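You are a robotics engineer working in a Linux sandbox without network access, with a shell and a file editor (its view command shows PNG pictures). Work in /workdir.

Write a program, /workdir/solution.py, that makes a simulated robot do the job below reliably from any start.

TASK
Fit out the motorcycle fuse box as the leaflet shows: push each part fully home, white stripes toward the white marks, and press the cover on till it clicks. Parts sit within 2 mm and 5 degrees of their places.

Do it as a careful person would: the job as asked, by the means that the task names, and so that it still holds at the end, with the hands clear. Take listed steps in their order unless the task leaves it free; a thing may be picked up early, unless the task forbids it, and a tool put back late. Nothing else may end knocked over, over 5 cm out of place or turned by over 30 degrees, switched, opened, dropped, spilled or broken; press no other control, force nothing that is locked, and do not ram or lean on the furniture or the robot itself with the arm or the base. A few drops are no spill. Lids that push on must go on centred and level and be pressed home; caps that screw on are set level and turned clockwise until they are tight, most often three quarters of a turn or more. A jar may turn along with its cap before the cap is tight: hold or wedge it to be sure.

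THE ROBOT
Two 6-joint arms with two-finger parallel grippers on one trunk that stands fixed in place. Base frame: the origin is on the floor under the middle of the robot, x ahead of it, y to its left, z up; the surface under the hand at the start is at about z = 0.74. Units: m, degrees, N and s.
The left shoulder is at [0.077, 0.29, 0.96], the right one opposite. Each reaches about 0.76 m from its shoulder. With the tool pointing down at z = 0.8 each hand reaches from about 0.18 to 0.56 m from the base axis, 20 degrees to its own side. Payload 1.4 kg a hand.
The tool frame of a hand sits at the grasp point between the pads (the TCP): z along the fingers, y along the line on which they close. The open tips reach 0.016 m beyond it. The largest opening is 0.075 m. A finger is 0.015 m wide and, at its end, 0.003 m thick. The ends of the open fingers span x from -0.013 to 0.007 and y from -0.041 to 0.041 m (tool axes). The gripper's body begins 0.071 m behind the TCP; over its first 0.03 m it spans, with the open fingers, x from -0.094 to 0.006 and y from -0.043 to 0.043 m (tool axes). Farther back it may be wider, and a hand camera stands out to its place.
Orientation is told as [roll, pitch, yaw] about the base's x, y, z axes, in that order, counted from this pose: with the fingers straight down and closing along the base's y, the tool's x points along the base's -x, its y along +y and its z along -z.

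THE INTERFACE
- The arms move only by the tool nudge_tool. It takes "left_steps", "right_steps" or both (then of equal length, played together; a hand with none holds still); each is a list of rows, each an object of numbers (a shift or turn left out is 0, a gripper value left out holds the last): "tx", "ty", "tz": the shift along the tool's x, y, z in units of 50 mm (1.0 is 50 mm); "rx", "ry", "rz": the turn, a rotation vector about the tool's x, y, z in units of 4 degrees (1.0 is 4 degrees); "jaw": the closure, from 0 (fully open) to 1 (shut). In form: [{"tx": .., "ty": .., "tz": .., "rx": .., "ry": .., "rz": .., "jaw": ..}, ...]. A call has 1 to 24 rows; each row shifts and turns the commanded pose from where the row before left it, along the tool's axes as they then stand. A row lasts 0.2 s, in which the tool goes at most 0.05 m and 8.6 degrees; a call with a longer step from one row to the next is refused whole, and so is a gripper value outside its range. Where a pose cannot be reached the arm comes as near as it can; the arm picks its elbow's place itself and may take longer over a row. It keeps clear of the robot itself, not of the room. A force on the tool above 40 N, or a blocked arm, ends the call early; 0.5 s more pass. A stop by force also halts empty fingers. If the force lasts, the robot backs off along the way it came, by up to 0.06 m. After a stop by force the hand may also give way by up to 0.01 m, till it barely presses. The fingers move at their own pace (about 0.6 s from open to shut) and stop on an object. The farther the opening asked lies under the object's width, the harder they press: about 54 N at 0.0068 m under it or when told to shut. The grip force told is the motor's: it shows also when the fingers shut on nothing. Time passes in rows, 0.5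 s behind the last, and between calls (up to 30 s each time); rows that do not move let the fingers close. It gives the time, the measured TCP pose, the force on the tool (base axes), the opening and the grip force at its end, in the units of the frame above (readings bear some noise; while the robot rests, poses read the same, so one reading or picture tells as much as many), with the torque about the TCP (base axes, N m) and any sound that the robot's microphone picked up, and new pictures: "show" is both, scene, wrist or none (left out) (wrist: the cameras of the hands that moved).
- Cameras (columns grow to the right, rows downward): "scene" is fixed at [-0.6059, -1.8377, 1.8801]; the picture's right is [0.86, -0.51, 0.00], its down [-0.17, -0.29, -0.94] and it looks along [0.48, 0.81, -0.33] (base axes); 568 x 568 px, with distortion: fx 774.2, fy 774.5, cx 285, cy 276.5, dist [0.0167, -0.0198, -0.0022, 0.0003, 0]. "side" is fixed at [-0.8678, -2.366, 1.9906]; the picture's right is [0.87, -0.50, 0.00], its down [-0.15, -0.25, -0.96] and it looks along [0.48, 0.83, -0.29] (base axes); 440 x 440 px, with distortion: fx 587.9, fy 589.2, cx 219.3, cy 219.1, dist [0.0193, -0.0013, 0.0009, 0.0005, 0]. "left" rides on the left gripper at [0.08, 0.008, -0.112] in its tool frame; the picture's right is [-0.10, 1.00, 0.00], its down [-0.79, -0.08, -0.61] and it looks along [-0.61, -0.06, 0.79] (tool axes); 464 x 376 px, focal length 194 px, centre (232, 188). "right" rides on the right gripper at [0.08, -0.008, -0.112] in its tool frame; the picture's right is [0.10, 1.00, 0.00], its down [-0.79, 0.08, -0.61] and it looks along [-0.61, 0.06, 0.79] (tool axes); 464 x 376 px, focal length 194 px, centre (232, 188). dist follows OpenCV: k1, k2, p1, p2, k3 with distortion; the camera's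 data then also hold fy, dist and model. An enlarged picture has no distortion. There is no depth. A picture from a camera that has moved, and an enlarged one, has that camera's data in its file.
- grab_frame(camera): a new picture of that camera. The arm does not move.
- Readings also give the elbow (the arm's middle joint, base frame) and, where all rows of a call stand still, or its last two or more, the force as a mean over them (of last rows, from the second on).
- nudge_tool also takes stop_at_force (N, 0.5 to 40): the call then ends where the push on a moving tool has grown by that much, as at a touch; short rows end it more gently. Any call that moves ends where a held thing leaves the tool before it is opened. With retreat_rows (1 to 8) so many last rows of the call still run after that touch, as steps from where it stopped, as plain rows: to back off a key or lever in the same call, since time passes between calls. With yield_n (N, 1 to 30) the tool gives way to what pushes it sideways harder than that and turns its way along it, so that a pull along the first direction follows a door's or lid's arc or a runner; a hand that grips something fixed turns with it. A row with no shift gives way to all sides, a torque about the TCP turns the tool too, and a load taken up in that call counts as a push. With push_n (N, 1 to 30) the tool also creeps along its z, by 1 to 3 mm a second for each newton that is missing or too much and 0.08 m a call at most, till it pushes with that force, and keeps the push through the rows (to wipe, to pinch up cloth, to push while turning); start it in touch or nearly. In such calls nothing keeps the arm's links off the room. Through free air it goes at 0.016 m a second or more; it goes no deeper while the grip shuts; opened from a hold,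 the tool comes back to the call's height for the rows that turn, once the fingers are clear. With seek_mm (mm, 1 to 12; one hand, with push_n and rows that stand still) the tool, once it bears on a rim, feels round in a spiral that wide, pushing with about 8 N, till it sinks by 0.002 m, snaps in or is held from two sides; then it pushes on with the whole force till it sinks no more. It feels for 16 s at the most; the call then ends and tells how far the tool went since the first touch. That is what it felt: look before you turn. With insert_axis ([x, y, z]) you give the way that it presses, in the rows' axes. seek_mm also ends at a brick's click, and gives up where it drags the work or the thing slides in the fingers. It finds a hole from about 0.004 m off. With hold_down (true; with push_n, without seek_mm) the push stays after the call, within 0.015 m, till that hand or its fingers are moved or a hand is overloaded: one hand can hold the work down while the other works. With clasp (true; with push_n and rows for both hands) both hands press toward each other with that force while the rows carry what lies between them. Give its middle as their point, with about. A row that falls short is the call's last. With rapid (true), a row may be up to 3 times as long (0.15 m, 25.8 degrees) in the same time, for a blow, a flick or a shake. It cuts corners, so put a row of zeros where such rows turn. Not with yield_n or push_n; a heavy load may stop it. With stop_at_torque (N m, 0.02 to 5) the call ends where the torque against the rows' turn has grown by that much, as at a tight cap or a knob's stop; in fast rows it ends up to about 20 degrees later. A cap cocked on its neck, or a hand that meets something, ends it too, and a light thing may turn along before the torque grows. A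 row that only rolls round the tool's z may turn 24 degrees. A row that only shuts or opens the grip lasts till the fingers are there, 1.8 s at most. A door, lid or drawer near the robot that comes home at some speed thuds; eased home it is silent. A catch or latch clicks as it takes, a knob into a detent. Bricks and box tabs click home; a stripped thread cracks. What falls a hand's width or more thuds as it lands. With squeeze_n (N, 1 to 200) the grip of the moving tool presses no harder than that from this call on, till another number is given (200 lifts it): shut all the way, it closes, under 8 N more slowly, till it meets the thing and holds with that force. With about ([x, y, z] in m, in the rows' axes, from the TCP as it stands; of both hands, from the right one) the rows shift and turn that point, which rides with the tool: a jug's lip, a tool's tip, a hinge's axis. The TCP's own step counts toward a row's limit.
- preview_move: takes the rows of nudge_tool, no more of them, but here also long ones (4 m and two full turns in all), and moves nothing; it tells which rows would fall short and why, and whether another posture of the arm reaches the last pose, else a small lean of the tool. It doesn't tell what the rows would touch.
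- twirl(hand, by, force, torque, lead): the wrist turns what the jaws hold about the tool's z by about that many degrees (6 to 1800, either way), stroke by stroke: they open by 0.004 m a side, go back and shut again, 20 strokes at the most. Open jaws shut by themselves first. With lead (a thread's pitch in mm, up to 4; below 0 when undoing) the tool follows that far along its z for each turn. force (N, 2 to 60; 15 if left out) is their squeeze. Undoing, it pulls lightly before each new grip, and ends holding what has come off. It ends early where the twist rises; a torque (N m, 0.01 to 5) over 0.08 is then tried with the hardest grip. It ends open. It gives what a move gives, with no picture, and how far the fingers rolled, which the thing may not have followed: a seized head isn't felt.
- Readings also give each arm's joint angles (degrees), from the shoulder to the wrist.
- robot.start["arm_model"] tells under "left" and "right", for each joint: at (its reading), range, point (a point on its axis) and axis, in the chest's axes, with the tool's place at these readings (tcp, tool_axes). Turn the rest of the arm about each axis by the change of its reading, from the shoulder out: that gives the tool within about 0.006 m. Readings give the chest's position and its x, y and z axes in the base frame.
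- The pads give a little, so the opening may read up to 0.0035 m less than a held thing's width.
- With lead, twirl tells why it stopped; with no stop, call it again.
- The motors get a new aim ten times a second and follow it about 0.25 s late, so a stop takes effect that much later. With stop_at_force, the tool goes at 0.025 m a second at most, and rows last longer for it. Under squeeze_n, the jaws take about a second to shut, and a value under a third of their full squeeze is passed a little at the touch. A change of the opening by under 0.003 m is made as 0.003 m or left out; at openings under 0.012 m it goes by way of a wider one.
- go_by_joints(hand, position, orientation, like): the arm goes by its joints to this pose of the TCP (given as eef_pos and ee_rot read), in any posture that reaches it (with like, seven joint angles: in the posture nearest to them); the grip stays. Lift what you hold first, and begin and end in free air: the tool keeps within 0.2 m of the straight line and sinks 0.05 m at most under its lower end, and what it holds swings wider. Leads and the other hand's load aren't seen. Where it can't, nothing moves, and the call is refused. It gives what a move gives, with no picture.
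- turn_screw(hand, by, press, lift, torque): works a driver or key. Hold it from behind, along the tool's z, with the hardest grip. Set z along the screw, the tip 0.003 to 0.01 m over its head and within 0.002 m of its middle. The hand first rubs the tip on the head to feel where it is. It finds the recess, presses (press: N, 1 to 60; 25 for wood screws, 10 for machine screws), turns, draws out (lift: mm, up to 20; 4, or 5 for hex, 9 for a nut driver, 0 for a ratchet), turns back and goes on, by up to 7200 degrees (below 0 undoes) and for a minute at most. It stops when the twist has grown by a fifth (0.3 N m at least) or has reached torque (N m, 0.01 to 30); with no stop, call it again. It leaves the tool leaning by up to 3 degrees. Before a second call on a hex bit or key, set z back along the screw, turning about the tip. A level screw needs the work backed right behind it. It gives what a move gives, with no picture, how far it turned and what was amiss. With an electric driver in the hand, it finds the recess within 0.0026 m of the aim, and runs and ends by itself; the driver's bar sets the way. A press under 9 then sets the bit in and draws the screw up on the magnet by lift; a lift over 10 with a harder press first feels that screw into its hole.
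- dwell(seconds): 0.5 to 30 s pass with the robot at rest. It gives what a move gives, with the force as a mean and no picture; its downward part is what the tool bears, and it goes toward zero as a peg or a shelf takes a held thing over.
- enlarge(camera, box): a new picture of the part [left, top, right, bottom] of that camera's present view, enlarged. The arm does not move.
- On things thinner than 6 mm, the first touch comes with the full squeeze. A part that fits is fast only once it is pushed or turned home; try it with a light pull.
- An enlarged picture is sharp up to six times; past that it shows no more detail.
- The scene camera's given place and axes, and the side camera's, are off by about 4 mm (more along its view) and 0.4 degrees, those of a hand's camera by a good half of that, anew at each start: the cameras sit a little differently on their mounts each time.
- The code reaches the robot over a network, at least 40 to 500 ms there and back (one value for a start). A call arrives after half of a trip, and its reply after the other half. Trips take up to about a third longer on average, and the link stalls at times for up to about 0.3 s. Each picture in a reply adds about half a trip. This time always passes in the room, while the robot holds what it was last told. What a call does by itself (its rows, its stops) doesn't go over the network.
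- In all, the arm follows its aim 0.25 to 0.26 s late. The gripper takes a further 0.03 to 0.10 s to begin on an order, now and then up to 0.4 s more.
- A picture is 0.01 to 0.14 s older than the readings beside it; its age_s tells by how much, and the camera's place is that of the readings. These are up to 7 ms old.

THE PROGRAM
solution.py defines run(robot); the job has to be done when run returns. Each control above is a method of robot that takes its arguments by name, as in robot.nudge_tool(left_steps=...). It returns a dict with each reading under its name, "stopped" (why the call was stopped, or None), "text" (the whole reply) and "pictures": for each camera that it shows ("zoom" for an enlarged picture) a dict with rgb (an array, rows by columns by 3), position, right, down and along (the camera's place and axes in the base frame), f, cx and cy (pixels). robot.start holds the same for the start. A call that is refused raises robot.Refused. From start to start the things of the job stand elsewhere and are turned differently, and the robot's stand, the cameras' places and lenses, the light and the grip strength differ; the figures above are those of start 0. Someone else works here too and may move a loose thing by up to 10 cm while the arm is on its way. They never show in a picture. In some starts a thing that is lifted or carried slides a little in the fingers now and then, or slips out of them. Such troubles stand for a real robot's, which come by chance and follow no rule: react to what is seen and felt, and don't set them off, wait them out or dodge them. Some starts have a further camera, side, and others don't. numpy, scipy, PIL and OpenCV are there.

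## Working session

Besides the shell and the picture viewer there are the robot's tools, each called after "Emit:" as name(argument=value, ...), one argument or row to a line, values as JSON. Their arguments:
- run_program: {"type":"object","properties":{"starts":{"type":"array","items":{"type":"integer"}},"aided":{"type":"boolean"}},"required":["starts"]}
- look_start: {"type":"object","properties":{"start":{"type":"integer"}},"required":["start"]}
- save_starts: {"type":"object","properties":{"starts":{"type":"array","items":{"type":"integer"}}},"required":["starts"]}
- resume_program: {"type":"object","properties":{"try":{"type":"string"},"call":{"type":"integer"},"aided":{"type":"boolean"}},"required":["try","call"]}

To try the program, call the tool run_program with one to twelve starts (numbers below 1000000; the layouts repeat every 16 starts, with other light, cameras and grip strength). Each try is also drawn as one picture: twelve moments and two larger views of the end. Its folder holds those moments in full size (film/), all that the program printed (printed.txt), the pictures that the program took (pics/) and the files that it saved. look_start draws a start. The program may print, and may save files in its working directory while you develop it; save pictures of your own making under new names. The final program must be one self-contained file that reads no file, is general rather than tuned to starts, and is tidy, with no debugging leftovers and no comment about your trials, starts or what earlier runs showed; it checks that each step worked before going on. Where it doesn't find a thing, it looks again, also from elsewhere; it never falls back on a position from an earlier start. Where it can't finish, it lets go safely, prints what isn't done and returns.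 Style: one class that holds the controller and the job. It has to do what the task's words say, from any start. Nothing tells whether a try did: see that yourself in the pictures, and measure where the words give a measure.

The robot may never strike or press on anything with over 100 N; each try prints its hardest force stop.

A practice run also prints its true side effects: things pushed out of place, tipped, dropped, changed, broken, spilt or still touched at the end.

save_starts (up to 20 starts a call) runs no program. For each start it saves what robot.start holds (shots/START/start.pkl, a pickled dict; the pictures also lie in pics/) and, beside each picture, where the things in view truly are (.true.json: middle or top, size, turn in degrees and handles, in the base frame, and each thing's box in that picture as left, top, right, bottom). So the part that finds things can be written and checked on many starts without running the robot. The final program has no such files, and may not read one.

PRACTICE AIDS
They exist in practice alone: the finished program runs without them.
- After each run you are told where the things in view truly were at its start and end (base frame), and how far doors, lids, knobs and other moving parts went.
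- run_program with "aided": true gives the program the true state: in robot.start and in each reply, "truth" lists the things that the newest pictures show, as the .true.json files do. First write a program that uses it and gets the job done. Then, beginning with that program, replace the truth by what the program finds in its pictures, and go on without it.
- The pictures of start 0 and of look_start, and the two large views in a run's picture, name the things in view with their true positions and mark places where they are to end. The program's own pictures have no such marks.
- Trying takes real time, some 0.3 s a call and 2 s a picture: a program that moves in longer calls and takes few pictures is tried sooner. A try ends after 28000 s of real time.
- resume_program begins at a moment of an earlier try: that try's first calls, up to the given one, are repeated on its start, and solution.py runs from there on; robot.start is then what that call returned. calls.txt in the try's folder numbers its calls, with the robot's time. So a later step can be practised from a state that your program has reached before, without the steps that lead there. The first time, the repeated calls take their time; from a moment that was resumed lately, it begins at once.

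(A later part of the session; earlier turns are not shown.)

```bash
cd /workdir && cat src/j_track.py src/k_steps.py dev/e10.py dev/dbg.py; cat mk
```

```text
    # ------------------------------------------------------------ measuring parts

    def close_up(self, hand, part, place, margin=0.045):
        view = self.look(hand, apply(place, part.shape.middle), 2 * part.shape.radius + margin)
        view.blockers = self.things(part)
        return view

    def refit(self, part, place, view, prior, doubt, starts=None):
        """Fits a part that lies within doubt metres of a pose, across the line of sight."""
        scale = view.f / np.linalg.norm(place[:3, 3] - view.camera[:3, 3])
        found = sorted((slide_search(part.shape, start, view, doubt * scale, 3) for start in starts or [place]),
                       key=lambda f: -f[0])
        return max((fit_edges(part.shape, start, [view], prior, place, (8, 6, 4, 3, 2, 2), 4)
                    for start in [place] + [start for _, start in found[:4]]), key=evidence)

    def track(self, hand, part, place, prior, doubt):
        """The pose of a part that should lie near this one, as a hand's camera sees it."""
        fit = self.refit(part, place, self.close_up(hand, part, place), prior, doubt)
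        if not convincing(part, fit):
            raise Trouble("the part is not where it was")
        return fit.pose

    def check_grasp(self, hand):
        """Measures how the part lies in the fingers, where it may have slid or turned."""
        part, tool = hand.load, self.tool(hand)
        if self.opening(hand) < hand.width - 4.5 * MM:
            raise Trouble("the part has left the fingers")
        place = self.place_of(part)
        view = self.close_up(hand, part, place)
        fit = self.refit(part, place, view, belief((2, 0.5, 2), (1.5, 6, 1.5), tool), 4 * MM)
        if not convincing(part, fit):
            pivot = pose(None, apply(place, part.shape.middle))
            starts = [pivot @ pose(turn(tool[:3, 1] * a * DEG)) @ inverse(pivot) @ place for a in range(-60, 61, 10)]
            fit = self.refit(part, place, view, belief((6, 0.7, 6), (3, 30, 3), tool), 12 * MM, starts)
        if convincing(part, fit):
            hand.grasp = inverse(tool) @ fit.pose
        return convincing(part, fit)

    def watch(self, hand, part, seat):
        """Puts a hand where its camera sees the part go into this seat, from another side than the first hand."""
        worker = self.other(hand)
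        above = shifted(seat, (2 * MM - part.shape.corners[:, 2].min()) * EZ)
        tool = above @ inverse(worker.grasp)
        point, own = seat[:3, 3] + 0.01 * EZ, (tool @ worker.eye)[:3, 3]
        poses = self.viewpoints(hand, point, (0.19, 0.24))
        poses = poses[np.linalg.norm(poses[:, :3, 3] - tool[:3, 3], axis=1) > 0.06]
        eyes = (poses @ hand.eye)[:, :3, 3]
        things = self.things(part, *self.hands) + [(self.gripper(worker), tool)]
        marks = apply(above, np.vstack([part.shape.corners[::3], part.shape.corners[::5] * (1, 1, 0)]))
        merits = {}
        for eye in eyes:
            key = tuple(np.round(eye, 4))
            if key not in merits:
                way = unit(eye - point)
                merits[key] = (np.linalg.norm(np.cross(way, unit(own - point))) - 2 * abs(way[2] - 0.62)
                               - 2 * hidden_by(things, eye, marks).mean() - 3 * np.linalg.norm(eye - point))
        merit = np.array([merits[tuple(np.round(eye, 4))] for eye in eyes]) - self.strain(hand, poses)
        things += self.furniture + [LOW_AIR, (self.gripper(worker), shifted(tool, RISE * EZ))]
        worker_links = self.links_for(worker, tool)
        free = (place for place in poses[np.argsort(-merit)[:200]]
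                if self.clearance(hand, place, things, 0.075) > 20 * MM
                and self.arms_apart(hand, self.links_for(hand, place), worker_links) > 0.015)
        return self.go_to_first(hand, free, 0.075)

    def place_over_box(self, part, hands):
        """Where a held part truly is over the box: each camera sees both at once."""
        place = self.place_of(part)
        info = belief(1.5, 1.5)
        for hand in hands:
            view = self.look(hand, place[:3, 3], 2 * part.shape.radius + 0.07)
            view.blockers = self.things(self.box)
            box = fit_edges(self.box.shape, self.box.pose, [view], belief(1.5, 0.2), reaches=(12, 8, 6, 4, 3, 2, 2))
            doubt = 1.2
            if box.support > 0.6 and box.count > 30:
                view.camera, doubt = self.box.pose @ inverse(box.pose) @ view.camera, 0.25
            view.blockers = self.things(part)
            fit = self.refit(part, place, view, belief(2, 2), 3 * MM)
            if convincing(part, fit):
                seen = np.linalg.inv(np.linalg.inv(fit.info) + np.linalg.inv(belief(doubt, 0.4)))
                sight_line = unit(place[:3, 3] - view.camera[:3, 3])
                along = np.r_[sight_line, 0, 0, 0] * 1.5 * MM
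                seen = np.linalg.inv(np.linalg.inv(seen) + np.outer(along, along))
                info = info + seen
                place = nudged(place, np.linalg.solve(info, seen @ twist_to(place, fit.pose)))
        return place

    # ------------------------------------------------------------ handling parts

    def close_on(self, hand, part, hold, place):
        """Shuts the fingers on a part at this pose, which squares it up between them."""
        self.grip(hand, 0, squeeze_n=SQUEEZE.get(part.kind, 200))
        if not hold.width - 4.5 * MM < self.opening(hand) < hold.width + 2.5 * MM:
            self.grip(hand, hold.width + 0.012)
            raise Trouble("the fingers missed the part")
        miss = twist_to(hold.pose, inverse(place) @ self.tool(hand))
        closing = hold.pose[:3, 1]
        miss = np.r_[miss[:3] - closing * (miss[:3] @ closing), closing * (miss[3:] @ closing)]
        hand.load, hand.grasp, hand.width = part, inverse(nudged(hold.pose, miss)), hold.width

    def let_go(self, hand, opening):
        if hand.load:
            hand.load.pose, hand.load = self.place_of(hand.load), None
        self.grip(hand, opening)

    def pick_up(self, part, pick):
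        hand, hold = pick.hand, pick.hold
        self.park(self.other(hand))
        self.travel(hand, shifted(part.pose @ hold.pose, RISE * EZ), pick.opening)
        part.pose = self.track(hand, part, part.pose, belief((3, 3, 1.5), (1.5, 1.5, 6)), 6 * MM)
        self.line(hand, shifted(part.pose @ hold.pose, 0.015 * EZ))
        part.pose = self.track(hand, part, part.pose, belief(1.2, (1, 1, 3)), 3 * MM)
        goal = part.pose @ hold.pose
        tips = apply(goal, self.gripper(hand).solids[0].points)[:, 2].min()
        if tips < apply(part.pose, part.shape.corners)[:, 2].min() + 1.5 * MM:
            self.settle(hand, shifted(goal, 7 * MM * EZ), (0.8, 0.8, 3))
            self.line(hand, shifted(goal, -3 * MM * EZ), 0.002, stop_at_force=5)
        else:
            self.line(hand, goal, stop_at_force=10)
            self.settle(hand, goal, 1.2, 2)
        self.close_on(hand, part, hold, part.pose)
        self.line(hand, shifted(self.tool(hand), RISE * EZ))

    def hand_over(self, giver, way):
        part, taker, take = giver.load, self.other(giver), way.take
        self.park(taker)
        self.travel(giver, way.meeting @ inverse(giver.grasp))
        self.check_grasp(giver)
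        place = self.place_of(part)
        self.travel(taker, drawn_back(place @ take.pose, RISE), take.width + 0.010)
        place = self.track(taker, part, place, belief(2, 2), 6 * MM)
        self.line(taker, drawn_back(place @ take.pose, 0.018))
        place = self.track(taker, part, place, belief(1.2, 1.5), 3 * MM)
        self.line(taker, place @ take.pose, stop_at_force=10)
        self.settle(taker, place @ take.pose, 0.9)
        self.close_on(taker, part, take, place)
        giver.load = None
        self.grip(giver, giver.width + 8 * MM)
        self.line(giver, drawn_back(self.tool(giver), RISE))

    def insert(self, hand, way):
        part, watcher = hand.load, self.other(hand)
        length = -part.shape.corners[:, 2].min()
        self.park(watcher)
        self.travel(hand, shifted(way.seat, (length + 0.02) * EZ) @ inverse(hand.grasp))
        cameras = [hand] + [watcher] * self.watch(watcher, part, way.seat)
        above = shifted(way.seat, (length + 3 * MM) * EZ)
        for _ in range(4):
            self.line(hand, above @ inverse(hand.grasp))
            self.settle(hand, above @ inverse(hand.grasp), (0.5, 0.5, 1.5), 5)
            place = self.place_over_box(part, cameras)
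            hand.grasp = inverse(self.tool(hand)) @ place
            miss = twist_to(place, above)
            if np.abs(miss[:2]).max() < 0.7 * MM and np.abs(miss[3:]).max() < 1.8 * DEG:
                break
        self.push_in(hand, part, way, cameras)
def push_in(self,hand,part,way,cameras):
    def where(tag): log(tag,tw(way.seat,self.place_of(part)),self.force(hand),round(self.opening(hand)*1000,1))
    where('above')
    ax=[float(v) for v in -self.tool(hand)[2,:3]]
    goal=shifted(way.seat,-3*MM*EZ)@inverse(hand.grasp)
    self.line(hand,goal,0.002,stop_at_force=6); where('touch')
    p=self.place_over_box(part,cameras); log('seen',tw(way.seat,p))
    for n in (10,20,30):
        self.command({hand.name:[]},still=10,push_n=n,insert_axis=ax); where('push%d'%n)
    p=self.place_over_box(part,cameras); log('seen',tw(way.seat,p))
    self.command({hand.name:[]},still=10,push_n=1,insert_axis=ax); where('relax')
    hand.aim=read_pose(self.reading,hand.name)
    self.let_go(hand,way.opening); self.line(hand,shifted(self.tool(hand),RISE*EZ))
    part.pose=way.seat; p=self.place_over_box(part,cameras); log('final',tw(way.seat,p)); part.home=True
FuseBoxFitter.push_in=push_in
def run(robot):
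    c=FuseBoxFitter(robot); trace(c)
    for h in c.hands: c.park(h); c.find_fingers(h)
    c.find_box(c.hands[0])
    for h in c.hands: c.calibrate(h); c.park(h)
    seed(c)
    for p in c.parts[:-1]:
        try:
            b=c.best_pick(p,p.pose,c.table_holds(p))
            if not b or p.kind=='flasher': continue
            log(p.name,b.hand.name,desc(b.hold)); c.pick_up(p,b); h=b.hand; log('opening',c.opening(h))
            for k in range(2):
                c.check_grasp(h); hold=hold_at(p,inverse(h.grasp),h.width); way=c.onward(h,p,hold); log('held',desc(hold),way.cost)
                if not np.isfinite(way.cost): raise Trouble('no way')
                if way.take is None: c.insert(h,way); break
                log('take',desc(way.take)); c.hand_over(h,way); h=c.other(h); log('opening',c.opening(h))
        except Trouble as e:
            log('TROUBLE',e); print(p.name,e)
            if any(h.load for h in c.hands): return
            for h in c.hands: c.park(h)


# ================= development only
import pickle, time
np.set_printoptions(precision=2,suppress=True,linewidth=220)
def tw(a,b):
    t=twist_to(a,b); return np.r_[t[:3]*1000,t[3:]/DEG].round(1)
_n=[0]
def snap(view,items,tag):
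    im=cv2.resize(view.rgb.clip(0,255).astype(np.uint8),None,fx=2,fy=2,interpolation=cv2.INTER_CUBIC); bl=view.blockers
    for (body,place),col in zip(items,[(255,0,0),(0,255,0),(0,255,255),(255,0,255)]*5):
        view.blockers=[b for b in bl if b[0] is not body]; l=outline(body,place,view,2.5)
        if l is not None:
            for u,v in np.round((l.pixels+0.5)*2-0.5).astype(int): im[v:v+2,u:u+2]=col
    view.blockers=bl; _n[0]+=1; cv2.imwrite('d%03d_%s.jpg'%(_n[0],tag.replace(' ','_')),im[...,::-1])
TN={'ignition module':'ignition module','diode':'brown diode','flasher':'flasher can','cover':'clear fuse cover'}
def truth_pose(part,t,roll=-115):
    az=(t['yaw']+{'fuse':180,'relay':180,'flasher':90}.get(part.kind,270))*DEG
    if part.kind=='cover' or t['tilt']<10: R=turn(EZ*(t['yaw']+90)*DEG)
    else:
        a={'fuse':90,'relay':-90,'flasher':roll}.get(part.kind,0)*DEG; u=np.array([np.cos(a),np.sin(a),0])
        z=np.array([np.cos(az),np.sin(az),0]); R=np.array([EZ,np.cross(z,EZ),z]).T@np.array([u,np.cross(EZ,u),EZ])
    return pose(R,np.array(t['centre'])-R@part.shape.middle)

LOG=open('trace.txt','w')
def log(*a): print(*a,file=LOG,flush=True)
def seed(c):
    LAY=pickle.load(open('/workdir/dev/out/layouts.pkl','rb')); T=c.robot.start['truth']
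    k=max(range(16),key=lambda k:sum(any(np.linalg.norm(np.array(t['centre'])-u['centre'])<0.003 for u in LAY[k]) for t in T)); L=list(LAY[k])
    if k==0: L.append(dict(name='purple blade fuse',centre=[0.664,-0.16,0.742],yaw=-157.,tilt=88))
    H=[t for t in L if 'holder' in t['name']]; t=[t for t in H if 'fuse' in t['name']]
    b=np.array(t[0]['centre'])+[0.017,-0.28,0] if t else np.array(H[0]['centre'])+[0.007,0.28,0]
    W=c.box.pose@inverse(pose(None,[b[0],b[1],TABLE])); c.W=W
    for t in H: c.furniture.append((shape([block(around(0,t['size'][0]*1000),around(0,t['size'][1]*1000),(-8,8))]),W@pose(turn(EZ*t['yaw']*DEG),t['centre'])))
    c.furniture.append((shape([piece([(x,y,z) for y in (-110,230) for x,z in ((168,0),(230,210),(330,0))])],[(-.96,0,.28)]),c.box.pose))
    for p in c.parts:
        n=TN.get(p.name,'black relay' if p.kind=='relay' else p.paint+' blade fuse'); t=[t for t in L if t['name']==n]
        if t: L.remove(t[0]); p.pose=W@truth_pose(p,t[0])
def desc(h): return 'c%s z%s a%d p%s'%(np.round(h.pose[:3,1],1)+0,np.round(h.pose[:3,2],1)+0,h.area,(h.pose[:3,3]*1000).round().astype(int))
def trace(c):
    rf=c.refit
    def refit(part,place,view,prior,doubt,starts=None):
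        f=rf(part,place,view,prior,doubt,starts); snap(view,[(part.shape,f.pose)],part.name[:6]); who=sys._getframe(1).f_code.co_name
        log('  d%03d'%_n[0],who,'s%.2f n%d'%(f.support,f.count),tw(place,f.pose)); return f
    c.refit=refit
    cl=c.call
    def call(control,**a):
        r=cl(control,**a); c.ncall+=1; x={k:v for k,v in a.items() if 'steps' not in k}
        extra=[l for l in r['text'].split('\n') if not l.startswith(('left','right','chest','clock','stopped'))]
        if r['stopped'] or extra or 'push_n' in x or 'squeeze_n' in x:
            h=[h for h in c.hands if h.name+'_steps' in a][0]; log('  call',x,r['stopped'] and r['stopped'][11:75],extra,c.force(h),round(c.opening(h)*1000,1))
        return r
    c.call=call; c.ncall=0
    co=c.close_on
    def close_on(hand,part,hold,place):
        log('  closing at',tw(hold.pose,inverse(place)@c.tool(hand)),c.force(hand))
        try: co(hand,part,hold,place)
        finally: snap(c.close_up(hand,part,place),[(part.shape,place),(c.gripper(hand),c.tool(hand))],'shut'); log('  d%03d'%_n[0])
    c.close_on=close_on
import sys
#!/bin/bash
# ./mk [extra files]  -> solution.py
cat src/*.py "$@" > solution.py && python3 -m py_compile solution.py
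```

```bash
cd /workdir && ls; ls runs; ls runs/016*/ | head -30; cat dev/e11.py; cat dev/mock.py; cat dev/t19.py; cat dev/mo.py
```

```text
__pycache__
dev
mk
pics
runs
shots
solution.py
src
start0
002_start1
003_start14
004_start14
005_start14
006_start13
007_start11
007_start4
008_start16
008_start17
008_start18
008_start19
008_start21
008_start22
008_start23
008_start24
008_start25
008_start26
008_start28
008_start29
009_start1
009_start14
009_start6
009_start7
010_start1
011_start0
011_start6
012_start0
012_start6
013_start6
014_start6
015_start0
016_start6
calls.txt
d001_red_fu.jpg
d002_red_fu.jpg
d003_shut.jpg
d004_red_fu.jpg
d005_green_.jpg
d006_green_.jpg
d007_shut.jpg
d008_green_.jpg
d009_blue_f.jpg
d010_blue_f.jpg
d011_shut.jpg
d012_blue_f.jpg
d013_yellow.jpg
d014_yellow.jpg
d015_shut.jpg
d016_yellow.jpg
film
film.png
log.pkl
pics
printed.txt
solution.py
trace.txt
def run(robot):
    c=FuseBoxFitter(robot); trace(c); D=[]
    for h in c.hands: c.park(h); c.find_fingers(h)
    c.find_box(c.hands[0])
    for h in c.hands: c.calibrate(h); c.park(h)
    seed(c)
    for h,spot,R in ((c.hands[1],(-42,-52),turn(-25*DEG*EY)),(c.hands[1],(62,-50),turn(-45*DEG*EY)),(c.hands[0],(-42,52),turn(-30*DEG*EZ)@turn(-25*DEG*EY)@turn(-25*DEG*EX)),(c.hands[1],(-42,0),turn(35*DEG*EX)@turn(70*DEG*EZ))):
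        M=pose(R@FINGERS_DOWN); tips=apply(M,c.gripper(h,0).solids[0].points); low=tips[tips[:,2].argmin()]
        M[:3,3]=apply(c.box.pose,np.r_[spot,34]*MM)-low
        if c.spare(h,M)<0.05: log('skip'); continue
        c.travel(h,shifted(M,0.04*EZ),0); c.line(h,shifted(M,0.006*EZ)); c.line(h,shifted(M,0.002*EZ))
        a0=h.aim
        for k in (0,2,4,6,9,12,15,18,21,24,16,8,0):
            s=c.command({h.name:[shifted(a0,-k*MM*EZ)]},still=4)
            v=c.look(h,M[:3,3],0.16); v.blockers=c.things(c.box); f=fit_edges(c.box.shape,c.box.pose,[v],belief(5,2),reaches=(12,8,6,4,3,2,2))
            if f.support<0.7:
                _,p=slide_search(c.box.shape,c.box.pose,v,50,3); f=fit_edges(c.box.shape,p,[v],belief(5,2),reaches=(12,8,6,4,3,2,2))
            true=c.box.pose@inverse(f.pose)@c.tool(h)
            D.append(dict(side=h.side,k=k,aim=c.aimed_joints(h),motors=h.motors,true=c.links_for(h,true),zeros=h.zeros,F=np.array(c.reading[h.name+'_mean force']),T=np.array(c.reading[h.name+'_torque']),s=f.support))
            log(k,s and s[:40],D[-1]['F'],D[-1]['T'],'motor',tw(M,c.tool(h)),'true',tw(M,true),round(f.support,2))
            if s: break
        c.line(h,shifted(M,0.04*EZ)); c.park(h)
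    pickle.dump(D,open('log.pkl','wb'))
    for p in c.parts[6:12]:
        try:
            th=c.things(p,*c.hands)+c.furniture
            for cost,h,hold in c.picks(p.pose,c.table_holds(p)):
                e,op=c.access(h,p.pose@hold.pose,hold.width,th)
                if np.isfinite(e): break
            else: continue
            log(p.name,h.name,desc(hold),op); c.pick_up(p,Record(hand=h,hold=hold,opening=op)); log('opening',c.opening(h)); c.check_grasp(h)
            c.line(h,shifted(c.tool(h),-0.037*EZ)); c.let_go(h,op); c.line(h,shifted(c.tool(h),0.04*EZ))
        except Trouble as e:
            log('TROUBLE',e); c.line(h,shifted(c.tool(h),0.04*EZ)); h.load=None
from u import *
import time
exec(''.join(open(f).read() for f in sorted(glob.glob('/workdir/src/*.py'))))
class Fake:
    start=pickle.load(open('/workdir/shots/0/start.pkl','rb'))
LAY=pickle.load(open('/workdir/dev/out/layouts.pkl','rb'))
if len(LAY[0])<15: LAY[0].append(dict(name='purple blade fuse',centre=[0.664,-0.16,0.742],yaw=30.,tilt=88))
def truth_pose(part,t,roll=-115):
    az=(t['yaw']+{'fuse':180,'relay':180,'flasher':90}.get(part.kind,270))*DEG
    if part.kind=='cover': R=turn(EZ*(t['yaw']+90)*DEG)
    elif t['tilt']<10: R=turn(EZ*(t['yaw']+90)*DEG)
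    else:
        a={'fuse':90,'relay':-90,'flasher':roll}.get(part.kind,0)*DEG; u=np.array([np.cos(a),np.sin(a),0])
        z=np.array([np.cos(az),np.sin(az),0]); R=np.array([EZ,np.cross(z,EZ),z]).T@np.array([u,np.cross(EZ,u),EZ])
    return pose(R,np.array(t['centre'])-R@part.shape.middle)
TN={'ignition module':'ignition module','diode':'brown diode','flasher':'flasher can','cover':'clear fuse cover'}
def world(s):
    c=FuseBoxFitter(Fake); L=list(LAY[s]); H=[t for t in L if 'holder' in t['name']]; t=[t for t in H if 'fuse' in t['name']]
    b=np.array(t[0]['centre'])+[0.017,-0.28,0] if t else np.array(H[0]['centre'])+[0.007,0.28,0]
    c.box.pose=pose(None,[b[0],b[1],TABLE])
    for t in H: c.furniture.append((shape([block(around(0,t['size'][0]*1000),around(0,t['size'][1]*1000),(-8,8))]),pose(turn(EZ*t['yaw']*DEG),t['centre'])))
    c.furniture.append((shape([piece([(x,y,z) for y in (-110,230) for x,z in ((168,0),(230,210),(330,0))])],[(-.96,0,.28)]),c.box.pose))
    for p in c.parts:
        n=TN.get(p.name,'black relay' if p.kind=='relay' else p.paint+' blade fuse'); t=[t for t in L if t['name']==n]
        if t: L.remove(t[0]); p.pose=truth_pose(p,t[0])
    return c
from mock import *
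def desc(h): return 'c%s z%s a%d p%s'%(np.round(h.pose[:3,1],1)+0,np.round(h.pose[:3,2],1)+0,h.area,(h.pose[:3,3]*1000).round().astype(int))
np.set_printoptions(precision=1,formatter={'float':lambda x:'%g'%x})
def route(c,p,b):
    if not b: return None
    o=c.onward(b.hand,p,b.hold)
    return '%.1f %s %s'%(b.cost,b.hand.name[0],desc(b.hold))+(' DIRECT' if o.take is None else ' -> %s gap%.1f'%(desc(o.take),1000*c.finger_gap(b.hand,b.hold,o.take)))
for s in map(int,sys.argv[1:]):
    c=world(s); print(s,c.box.pose[:2,3])
    for p in c.parts[:-1]:
        if p.pose is None: continue
        t0=time.time(); sh=[c.seat_holds(h,p) for h in c.hands]; t1=time.time(); F=c.table_holds(p)
        b=c.best_pick(p,p.pose,F); t2=time.time(); out=route(c,p,b)
        if not b:
            f=c.first_picks(p,F); m=f and c.best_move(p,f,F)
            out=m and 'MOVE %.1f %s %s: '%(m.cost,m.pick.hand.name[0],(m.place[:2,3]*100).round())+str(route(c,p,c.best_pick(p,m.place,F)))
        print('%-6s'%p.name[:6],'%.0f %.0f %.0fs'%(t1-t0,t2-t1,time.time()-t2),out)
        p.pose=c.box.pose@p.seat; p.home=True
import sys,cv2,numpy as np,glob
# usage: mo.py ncols cellwidth files...
n=int(sys.argv[1]);w=int(sys.argv[2]);fs=sys.argv[3:]
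ims=[cv2.imread(f) for f in fs]
h=int(max(i.shape[0]*w/i.shape[1] for i in ims))
rows=(len(ims)+n-1)//n
M=np.zeros((rows*h,n*w,3),np.uint8)
for k,(f,i) in enumerate(zip(fs,ims)):
    hh=int(i.shape[0]*w/i.shape[1]); j=cv2.resize(i,(w,hh),interpolation=cv2.INTER_AREA if w<i.shape[1] else cv2.INTER_CUBIC)
    cv2.putText(j,f.split('/')[-1][:-4],(3,13),0,0.45,(0,255,255),1)
    M[k//n*h:k//n*h+hh,k%n*w:k%n*w+w]=j
cv2.imwrite('/workdir/dev/out/a.png',M)
```

View /workdir/start0/pics/000_left.png

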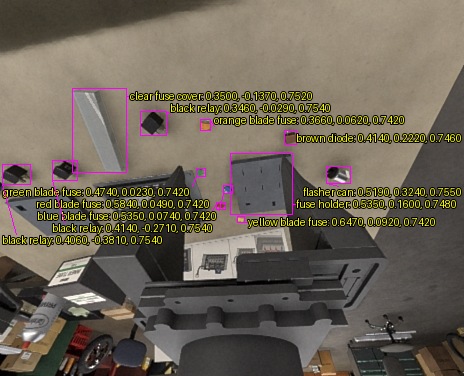

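```bash
cd /workdir && cat runs/015*/trace.txt | cut -c1-200 | head -70
```

```text
start relay left c[1. 0. 0.] z[0. 1. 0.] a325 p[ 0 -4  6]
  d001 track s0.97 n193 [ 1.1  0.1  0.1  0.1 -0.  -0.2]
  d002 track s0.95 n188 [-0.5  0.8 -0.7  0.1  0.1 -0. ]
opening 0.027
  d003 check_grasp s0.93 n156 [ 0.4 -0.   1.9 -0.1 -0.  -0.2]
held c[1. 0. 0.] z[0. 1. 0.] a347 p[ 0 -2  6] 1.4978610107841528
take c[0. 1. 0.] z[ 0.5  0.  -0.9] a268 p[-3  0 24]
  d004 check_grasp s0.89 n155 [ 0.2  0.3 -0.3  0.   0.3 -0.2]
  d005 track s0.91 n155 [ 2.3 -0.6  1.4  0.4 -0.3 -0.1]
  d006 track s0.93 n152 [-1.   1.2  0.5  0.1 -0.   0.2]
opening 0.027
  d007 check_grasp s0.88 n221 [-0.5  0.   0.3 -0.2  0.3 -0.3]
held c[0. 1. 0.] z[ 0.5  0.  -0.9] a286 p[-3  0 23] 0.3998425342814233
  d008 place_over_box s0.77 n179 [ 0.1  0.1 -1.5 -0.1 -0.1 -0.1]
  d009 place_over_box s0.84 n123 [ 0.1 -0.8 -0.7 -0.1  0.3  0.2]
  d010 place_over_box s0.80 n177 [ 1.8  0.8  1.2 -0.1 -0.2 -0. ]
  d011 place_over_box s0.89 n127 [ 0.1 -0.6 -0.4 -0.3  0.1 -0.1]
  d012 place_over_box s0.80 n177 [ 1.   0.3  0.4  0.2 -0.1  0.2]
  d013 place_over_box s0.90 n127 [ 0.1 -0.7 -0.5 -0.2  0.2 -0.1]
  d014 place_over_box s0.81 n177 [ 1.3  0.5 -0.1  0.2 -0.1  0.1]
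  d015 place_over_box s0.87 n128 [ 0.2 -0.7 -0.6 -0.3  0.2 -0.2]
above [ 2.1  1.5 13.   0.1 -0.1  0.1] [0.9 0.6 0.1] 27.0
  call {'stop_at_force': 6} stopped in row 7 (right hand): the force on the tool changed by as much as was asked; the commanded pose now lies on the row's line, as far along as the tool got ["stopped 
touch [-0.3 -0.1  5.7 -0.2  0.3  0.1] [-3.7 -1.8 -1.4] 27.0
  d016 place_over_box s0.78 n156 [ 2.4  0.4 -0.1  0.2 -0.4  0.2]
  d017 place_over_box s0.86 n109 [-0.3 -0.9 -0.5 -0.5  0.2 -0.3]
seen [ 0.2  0.   6.5 -0.3  0.1  0.1]
  call {'push_n': 10, 'insert_axis': [0.509008111419482, -0.00196521238035627, 0.8607594788612394]} None [] [-3.1 -0.4 11.1] 27.0
push10 [-0.4 -1.9  2.1 -0.6 -0.  -0.1] [-3.1 -0.4 11.1] 27.0
  call {'push_n': 20, 'insert_axis': [0.509008111419482, -0.00196521238035627, 0.8607594788612394]} None [] [-9.5 -2.8 19.3] 27.0
push20 [ 0.1 -2.5 -0.4 -0.9 -0.2 -0.3] [-9.5 -2.8 19.3] 27.0
  call {'push_n': 30, 'insert_axis': [0.509008111419482, -0.00196521238035627, 0.8607594788612394]} None ['heard: snap'] [-10.   -3.9  29.2] 27.0
push30 [-1.2 -3.4 -9.5 -1.1  0.1 -0.3] [-10.   -3.9  29.2] 27.0
  d018 place_over_box s0.77 n118 [1.2 1.2 1.7 0.1 0.1 0.7]
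  d019 place_over_box s0.35 n65 [1.4 1.9 2.5 0.2 0.4 0.9]
seen [-0.5 -2.7 -8.4 -1.   0.2  0.3]
  call {'push_n': 1, 'insert_axis': [0.509008111419482, -0.00196521238035627, 0.8607594788612394]} None [] [-2.3 -1.   1.9] 27.0
relax [ 0.1 -1.2 -2.4 -0.7 -0.1 -0.1] [-2.3 -1.   1.9] 27.0
  d020 place_over_box s0.92 n146 [ 0.7  0.1 -0.2 -0.8  0.1  0. ]
  d021 place_over_box s0.87 n159 [ 0.2 -0.5 -0.3 -0.2  0.1 -0. ]
final [ 0.2  0.   0.2 -0.8  0.1  0. ]
lights relay right c[-1.  0.  0.] z[ 0.   0.9 -0.4] a296 p[ 0 -4 22]
  d022 track s0.89 n196 [-1.8 -2.8 -0.7 -0.3  0.1 -0.9]
  d023 track s0.88 n190 [-0.1  0.4  0.4 -0.  -0.1 -0. ]
  call {'stop_at_force': 10} stopped in row 4 (right hand): the force on the tool changed by as much as was asked; the commanded pose now lies on the row's line, as far along as the tool got ["stopped
opening 0.027
  d024 check_grasp s0.88 n173 [-0.9 -1.3 -0.2  0.3 -0.1 -0.2]
held c[-1.  0.  0.] z[ 0.   0.9 -0.4] a300 p[ 1 -3 22] 1.6224618752710955
  d025 place_over_box s0.70 n123 [ 0.8 -0.8 -1.2  0.1  0.1  0.1]
  d026 place_over_box s0.83 n97 [ 0.3 -1.3 -0.5  0.6  0.  -0.2]
  d027 place_over_box s0.72 n136 [-0.8 -0.9 -0.8 -0.7  0.   0.3]
  d028 place_over_box s0.87 n90 [ 0.1 -0.9 -0.4  0.1  0.2 -0.6]
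  d029 place_over_box s0.72 n135 [-1.   0.2  0.3 -0.4  0.   0.4]
  d030 place_over_box s0.89 n87 [ 0.1 -0.2 -0.3  0.3  0.2 -0.5]
  d031 place_over_box s0.71 n134 [-1.1 -0.1 -0.6 -0.3 -0.1  0.4]
  d032 place_over_box s0.86 n88 [ 0.1 -0.2 -0.3  0.3  0.2 -0.7]
above [-1.4  0.2 12.8 -0.3  0.1  0.2] [ 0.7 -0.4 -0.1] 27.0
  call {'stop_at_force': 6} stopped in row 7 (right hand): the force on the tool changed by as much as was asked; the commanded pose now lies on the row's line, as far along as the tool got ["stopped 
touch [-1.   3.  10.8  1.4  0.2  0.1] [ 1.4 -1.4  1.3] 27.0
  d033 place_over_box s0.71 n126 [-0.7  1.6 -0.5  0.2  0.1  0.5]
  d034 place_over_box s0.91 n78 [ 0.2 -3.2 -0.5  0.3  0.2 -0.9]
seen [-1.5  1.3 10.1  1.7  0.4  0.2]
  call {'push_n': 10, 'insert_axis': [0.9015298050340932, -0.003845783404595185, 0.4326999197887544]} None [] [-2.5 -5.7  9.9] 27.0
push10 [-1.9  3.3  8.1  2.4  0.7  0.1] [-2.5 -5.7  9.9] 27.0
  call {'push_n': 20, 'insert_axis': [0.9015298050340932, -0.003845783404595185, 0.4326999197887544]} None [] [ -5.7 -13.1  19.3] 27.0
push20 [-2.7  4.2  6.2  5.1  1.6  0.1] [ -5.7 -13.1  19.3] 27.0
  call {'push_n': 30, 'insert_axis': [0.9015298050340932, -0.003845783404595185, 0.4326999197887544]} None [] [ -4.7 -15.1  30.1] 27.0
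push30 [-2.8  4.7 -5.3  5.3  1.8  0.2] [ -4.7 -15.1  30.1] 27.0
  d035 place_over_box s0.00 n0 [0. 0. 0. 0. 0. 0.]
  d036 place_over_box s0.23 n51 [ 0.1 -0.4 -0.1  0.5  1.   0.3]
```

```bash
cd /workdir && cat runs/016*/trace.txt | cut -c1-200 | head -56
```

```text
0 None [-2.16 -0.69  0.29] [0.05 0.02 0.  ] motor [-1.1 -0.4  1.3 -0.2  0.3  0.1] true [-1.3 -0.   1.  -0.2  0.4  0.2] 0.92
2 None [-1.54 -0.61  2.68] [-0.02  0.04  0.01] motor [-0.9 -0.3  0.4 -0.2  0.2  0.1] true [-0.8  0.1  0.4 -0.1  0.3  0.1] 0.92
4 None [-0.57  0.55  9.14] [-0.03  0.07 -0.03] motor [-1.1 -0.5 -0.1 -0.2  0.2  0. ] true [-0.8  0.1  0.4 -0.1  0.2  0.2] 0.92
6 None [-2.06 -0.29 11.74] [ 0.    0.05 -0.04] motor [-1.1 -0.5 -0.4 -0.2  0.2  0.1] true [-0.8  0.1  0.4 -0.1  0.2  0.2] 0.92
9 None [-5.13 -1.59 13.52] [ 0.03  0.08 -0.04] motor [-1.2 -0.5 -1.2 -0.2  0.3  0.1] true [-0.8  0.2  0.4 -0.1  0.2  0.2] 0.92
12 None [-6.32 -1.72 18.72] [-0.01  0.02 -0.03] motor [-1.3 -0.8 -1.7 -0.3  0.3  0. ] true [-0.8  0.1  0.4 -0.1  0.2  0.2] 0.92
15 None [-6.81 -1.77 23.78] [ 0.03  0.07 -0.01] motor [-1.7 -0.9 -2.9 -0.3  0.4  0. ] true [-0.9  0.2  0.4 -0.2  0.1  0.2] 0.92
18 None [-9.67 -2.68 28.51] [ 0.    0.08 -0.09] motor [-1.1 -1.3 -3.3 -0.5  0.4  0. ] true [-0.9  0.2  0.4 -0.4  0.2  0.2] 0.92
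21 None [-8.4  -2.12 29.97] [ 0.    0.07 -0.07] motor [-2.4 -2.  -6.  -0.7  0.6 -0. ] true [-0.9  0.2  0.4 -0.4  0.   0.2] 0.93
24 None [-9.66 -2.06 32.08] [ 0.03  0.08 -0.06] motor [-2.7 -2.3 -8.  -0.7  0.7 -0. ] true [-1.   0.2  0.4 -0.4 -0.1  0.2] 0.92
16 None [-9.24 -2.27 24.31] [ 0.02  0.03 -0.05] motor [-1.7 -1.9 -3.7 -0.6  0.3 -0. ] true [-0.9  0.2  0.3 -0.4 -0.1  0.2] 0.92
8 None [-6.44 -1.45 12.52] [ 0.03 -0.02 -0.01] motor [-0.9 -1.6 -1.9 -0.6  0.2 -0. ] true [-0.9  0.3  0.4 -0.4  0.   0.2] 0.93
0 None [-1.49  0.2   2.75] [-0.03 -0.01 -0.01] motor [-0.4 -1.3  0.1 -0.5 -0.   0. ] true [-0.9  0.3  0.4 -0.4  0.1  0.2] 0.92
0 None [-2.71 -0.36  4.88] [0.02 0.04 0.05] motor [-1.2  0.   1.7 -0.2  0.2 -0.1] true [-2.6  1.4  0.7 -0.1  0.6  0.2] 0.85
2 None [-4.75 -0.46  8.94] [0.   0.04 0.  ] motor [-1.3 -0.7  0.8 -0.3  0.2 -0.2] true [-2.6  1.4  0.7 -0.3  0.4  0.1] 0.85
4 None [-6.11 -1.65  9.11] [0.02 0.08 0.03] motor [-1.3 -1.   0.5 -0.4  0.1 -0.3] true [-2.6  1.5  0.7 -0.3  0.3  0.1] 0.85
6 None [-7.17 -1.45 10.5 ] [-0.02  0.05  0.05] motor [-1.3 -1.1  0.3 -0.5  0.1 -0.4] true [-2.6  1.5  0.7 -0.5  0.3 -0.1] 0.85
9 None [-10.54  -1.7   15.15] [0.01 0.09 0.02] motor [-1.1 -1.5 -0.4 -0.7  0.  -0.5] true [-2.7  1.5  0.7 -0.7  0.1 -0.2] 0.84
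12 None [-13.94  -2.83  19.73] [0.01 0.04 0.02] motor [-1.5 -1.3 -1.4 -1.  -0.1 -0.7] true [-2.7  1.7  0.7 -1.  -0.1 -0.3] 0.84
15 None [-17.5   -3.1   23.64] [0.05 0.07 0.03] motor [-1.6 -1.3 -2.3 -1.3 -0.1 -0.7] true [-2.7  1.8  0.6 -1.3 -0.2 -0.3] 0.86
18 None [-20.57  -3.42  28.11] [0.01 0.09 0.  ] motor [-1.6 -1.6 -3.2 -1.5 -0.1 -0.8] true [-2.8  1.9  0.6 -1.5 -0.3 -0.3] 0.85
21 None [-21.67  -2.81  31.02] [-0.02  0.06 -0.03] motor [-2.1 -1.8 -4.6 -1.6 -0.  -0.8] true [-2.8  1.9  0.6 -1.6 -0.3 -0.4] 0.85
24 None [-23.17  -3.37  30.83] [ 0.02  0.02 -0.01] motor [-2.9 -2.2 -8.1 -1.7  0.3 -0.8] true [-2.7  1.9  0.6 -1.6 -0.3 -0.3] 0.85
16 None [-21.15  -2.68  27.16] [ 0.06  0.01 -0.02] motor [-1.8 -1.8 -3.8 -1.6 -0.1 -0.8] true [-2.8  1.9  0.6 -1.6 -0.3 -0.3] 0.85
8 None [-12.53  -1.37  16.56] [-0.01  0.01 -0.05] motor [-1.6 -1.5 -1.6 -1.6 -0.2 -0.7] true [-2.7  1.9  0.7 -1.6 -0.2 -0.3] 0.85
0 None [-6.54 -0.75  6.7 ] [0.01 0.   0.02] motor [-1.5  0.2  0.5 -1.1 -0.2 -0.4] true [-2.6  1.7  0.7 -1.2  0.1 -0.1] 0.85
0 None [ 1.65 -0.76  0.3 ] [ 0.04 -0.02 -0.04] motor [-0.8  0.4 -0.2 -0.  -0.  -0.1] true [-1.1  0.2 -0.3  0.2 -0.   0.1] 0.89
2 None [-0.81  0.41  0.9 ] [0.02 0.   0.01] motor [-0.8  0.4 -0.6 -0.   0.  -0.1] true [-1.   0.2 -0.3  0.1 -0.   0.1] 0.9
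4 None [-1.67  1.09  1.11] [ 0.05 -0.06  0.  ] motor [ 0.1 -0.1 -1.3 -0.2 -0.2 -0.1] true [ 0.2 -0.5 -0.4 -0.1 -0.3  0. ] 0.9
6 None [-0.59  1.15  3.71] [ 0.06 -0.01 -0.01] motor [-0.8 -1.1 -1.5 -0.5  0.  -0.2] true [ 0.3 -0.4 -0.4 -0.4 -0.1  0. ] 0.9
9 None [-0.82  1.61  5.55] [ 0.03  0.   -0.01] motor [-1.5 -2.  -2.1 -0.9  0.2 -0.4] true [ 0.4 -0.3 -0.4 -0.9  0.1 -0.1] 0.89
12 None [-0.46  3.25  9.48] [ 0.07  0.03 -0.03] motor [-2.3 -2.9 -2.6 -1.3  0.4 -0.6] true [ 0.5 -0.2 -0.5 -1.3  0.2 -0. ] 0.89
15 None [-3.71  6.19 12.56] [ 0.05  0.04 -0.05] motor [-2.4 -2.8 -3.6 -1.6  0.7 -0.5] true [ 0.5 -0.  -0.6 -1.7  0.5  0. ] 0.89
18 None [-2.48  7.02 15.24] [ 0.09  0.1  -0.05] motor [-2.6 -2.8 -4.2 -1.8  0.9 -0.5] true [ 0.6  0.  -0.6 -2.   0.7  0. ] 0.89
21 None [-2.08  7.71 17.61] [ 0.06  0.07 -0.05] motor [-2.6 -2.7 -4.8 -2.   1.1 -0.4] true [ 0.6  0.1 -0.7 -2.3  0.9  0.1] 0.89
24 None [-2.23  9.76 20.98] [ 0.13  0.09 -0.04] motor [-2.8 -2.9 -5.4 -2.4  1.3 -0.4] true [ 0.7  0.2 -0.7 -2.7  1.1  0.2] 0.89
16 None [-1.63  8.01 15.23] [-0.02  0.02 -0.02] motor [-2.5 -3.1 -3.9 -2.5  1.2 -0.4] true [ 0.7  0.2 -0.7 -2.7  1.1  0.2] 0.9
8 None [-0.91  5.18  8.82] [ 0.02  0.03 -0.06] motor [-1.6 -2.2 -2.2 -2.1  1.  -0.2] true [ 0.6  0.1 -0.7 -2.2  0.9  0.3] 0.89
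0 None [-0.05  1.74  2.05] [0.01 0.01 0.04] motor [-0.4 -1.6 -0.4 -1.3  0.5  0.1] true [ 0.5 -0.2 -0.4 -1.1  0.5  0.4] 0.89
0 None [-4.5  -1.73  2.18] [ 0.   -0.04  0.01] motor [-3.7 -0.4  0.7 -0.1  0.9 -0.3] true [-2.9 -0.3  1.4 -0.3  0.8 -0.4] 0.87
2 None [-3.78 -1.71  4.67] [-0.05  0.    0.01] motor [-3.8 -0.4  0.4 -0.1  1.  -0.4] true [-2.9 -0.2  1.4 -0.3  0.8 -0.5] 0.86
4 None [-1.36 -2.29  7.04] [-0.02  0.03  0.03] motor [-4.1 -0.1 -0.3 -0.   1.1 -0.4] true [-2.8 -0.3  1.3 -0.1  0.9 -0.6] 0.87
6 None [ 0.11 -2.54 10.56] [-0.05 -0.04  0.06] motor [-4.8  0.9 -0.2  0.3  1.3 -0.4] true [-2.8 -0.5  1.3  0.3  1.  -0.6] 0.86
9 None [ 0.1  -4.14 13.65] [-0.06  0.06  0.05] motor [-5.4  1.7 -1.   0.7  1.4 -0.4] true [-2.8 -0.6  1.2  0.7  1.1 -0.8] 0.87
12 None [ 0.38 -5.39 17.48] [-0.08  0.    0.04] motor [-5.4  2.  -1.5  0.9  1.6 -0.5] true [-2.7 -0.7  1.2  1.   1.3 -1. ] 0.87
15 None [-2.53 -7.08 18.43] [-0.02 -0.04  0.08] motor [-5.5  1.9 -2.   1.2  1.8 -0.7] true [-2.7 -0.8  1.2  1.3  1.5 -1.2] 0.86
18 None [-3.35 -8.08 22.11] [-0.06 -0.05  0.06] motor [-5.7  1.9 -2.6  1.2  2.  -0.8] true [-2.6 -0.8  1.2  1.4  1.6 -1.3] 0.87
21 None [-1.19 -8.86 25.54] [-0.05  0.    0.08] motor [-6.   2.2 -3.1  1.5  2.1 -0.8] true [-2.6 -0.9  1.1  1.7  1.7 -1.4] 0.87
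24 None [ -1.71 -10.17  28.15] [-0.08 -0.01  0.07] motor [-6.2  2.  -4.4  1.6  2.3 -1. ] true [-2.6 -0.9  1.1  2.   1.8 -1.5] 0.88
16 None [-0.74 -7.58 20.53] [-0.03  0.02  0.05] motor [-5.5  1.8 -2.1  1.7  2.2 -1.1] true [-2.5 -0.9  1.1  2.   2.  -1.6] 0.87
8 None [-1.24 -5.57 13.41] [-0.04 -0.04  0.01] motor [-4.3  1.  -0.5  1.3  2.  -1.1] true [-2.5 -0.7  1.2  1.4  1.8 -1.5] 0.87
0 None [-0.26 -3.23  6.46] [ 0.    0.01 -0.04] motor [-3.6  0.3  1.   0.6  1.6 -1.2] true [-2.7 -0.5  1.3  0.4  1.5 -1.4] 0.87
red fuse left c[1. 0. 0.] z[ 0. -1.  0.] a42 p[ 0 14  5] 0.033100000000000004
  d001 track s0.94 n153 [-2.5  0.8  0.1 -1.   0.5 -0.4]
  d002 track s0.93 n154 [-0.3  0.7 -0.4 -0.3  0.3  0.1]
  call {'stop_at_force': 5} row 7 (left hand): the force on the tool changed by as much as w [] [ 0.2 -1.1  4.1] 32.9
```

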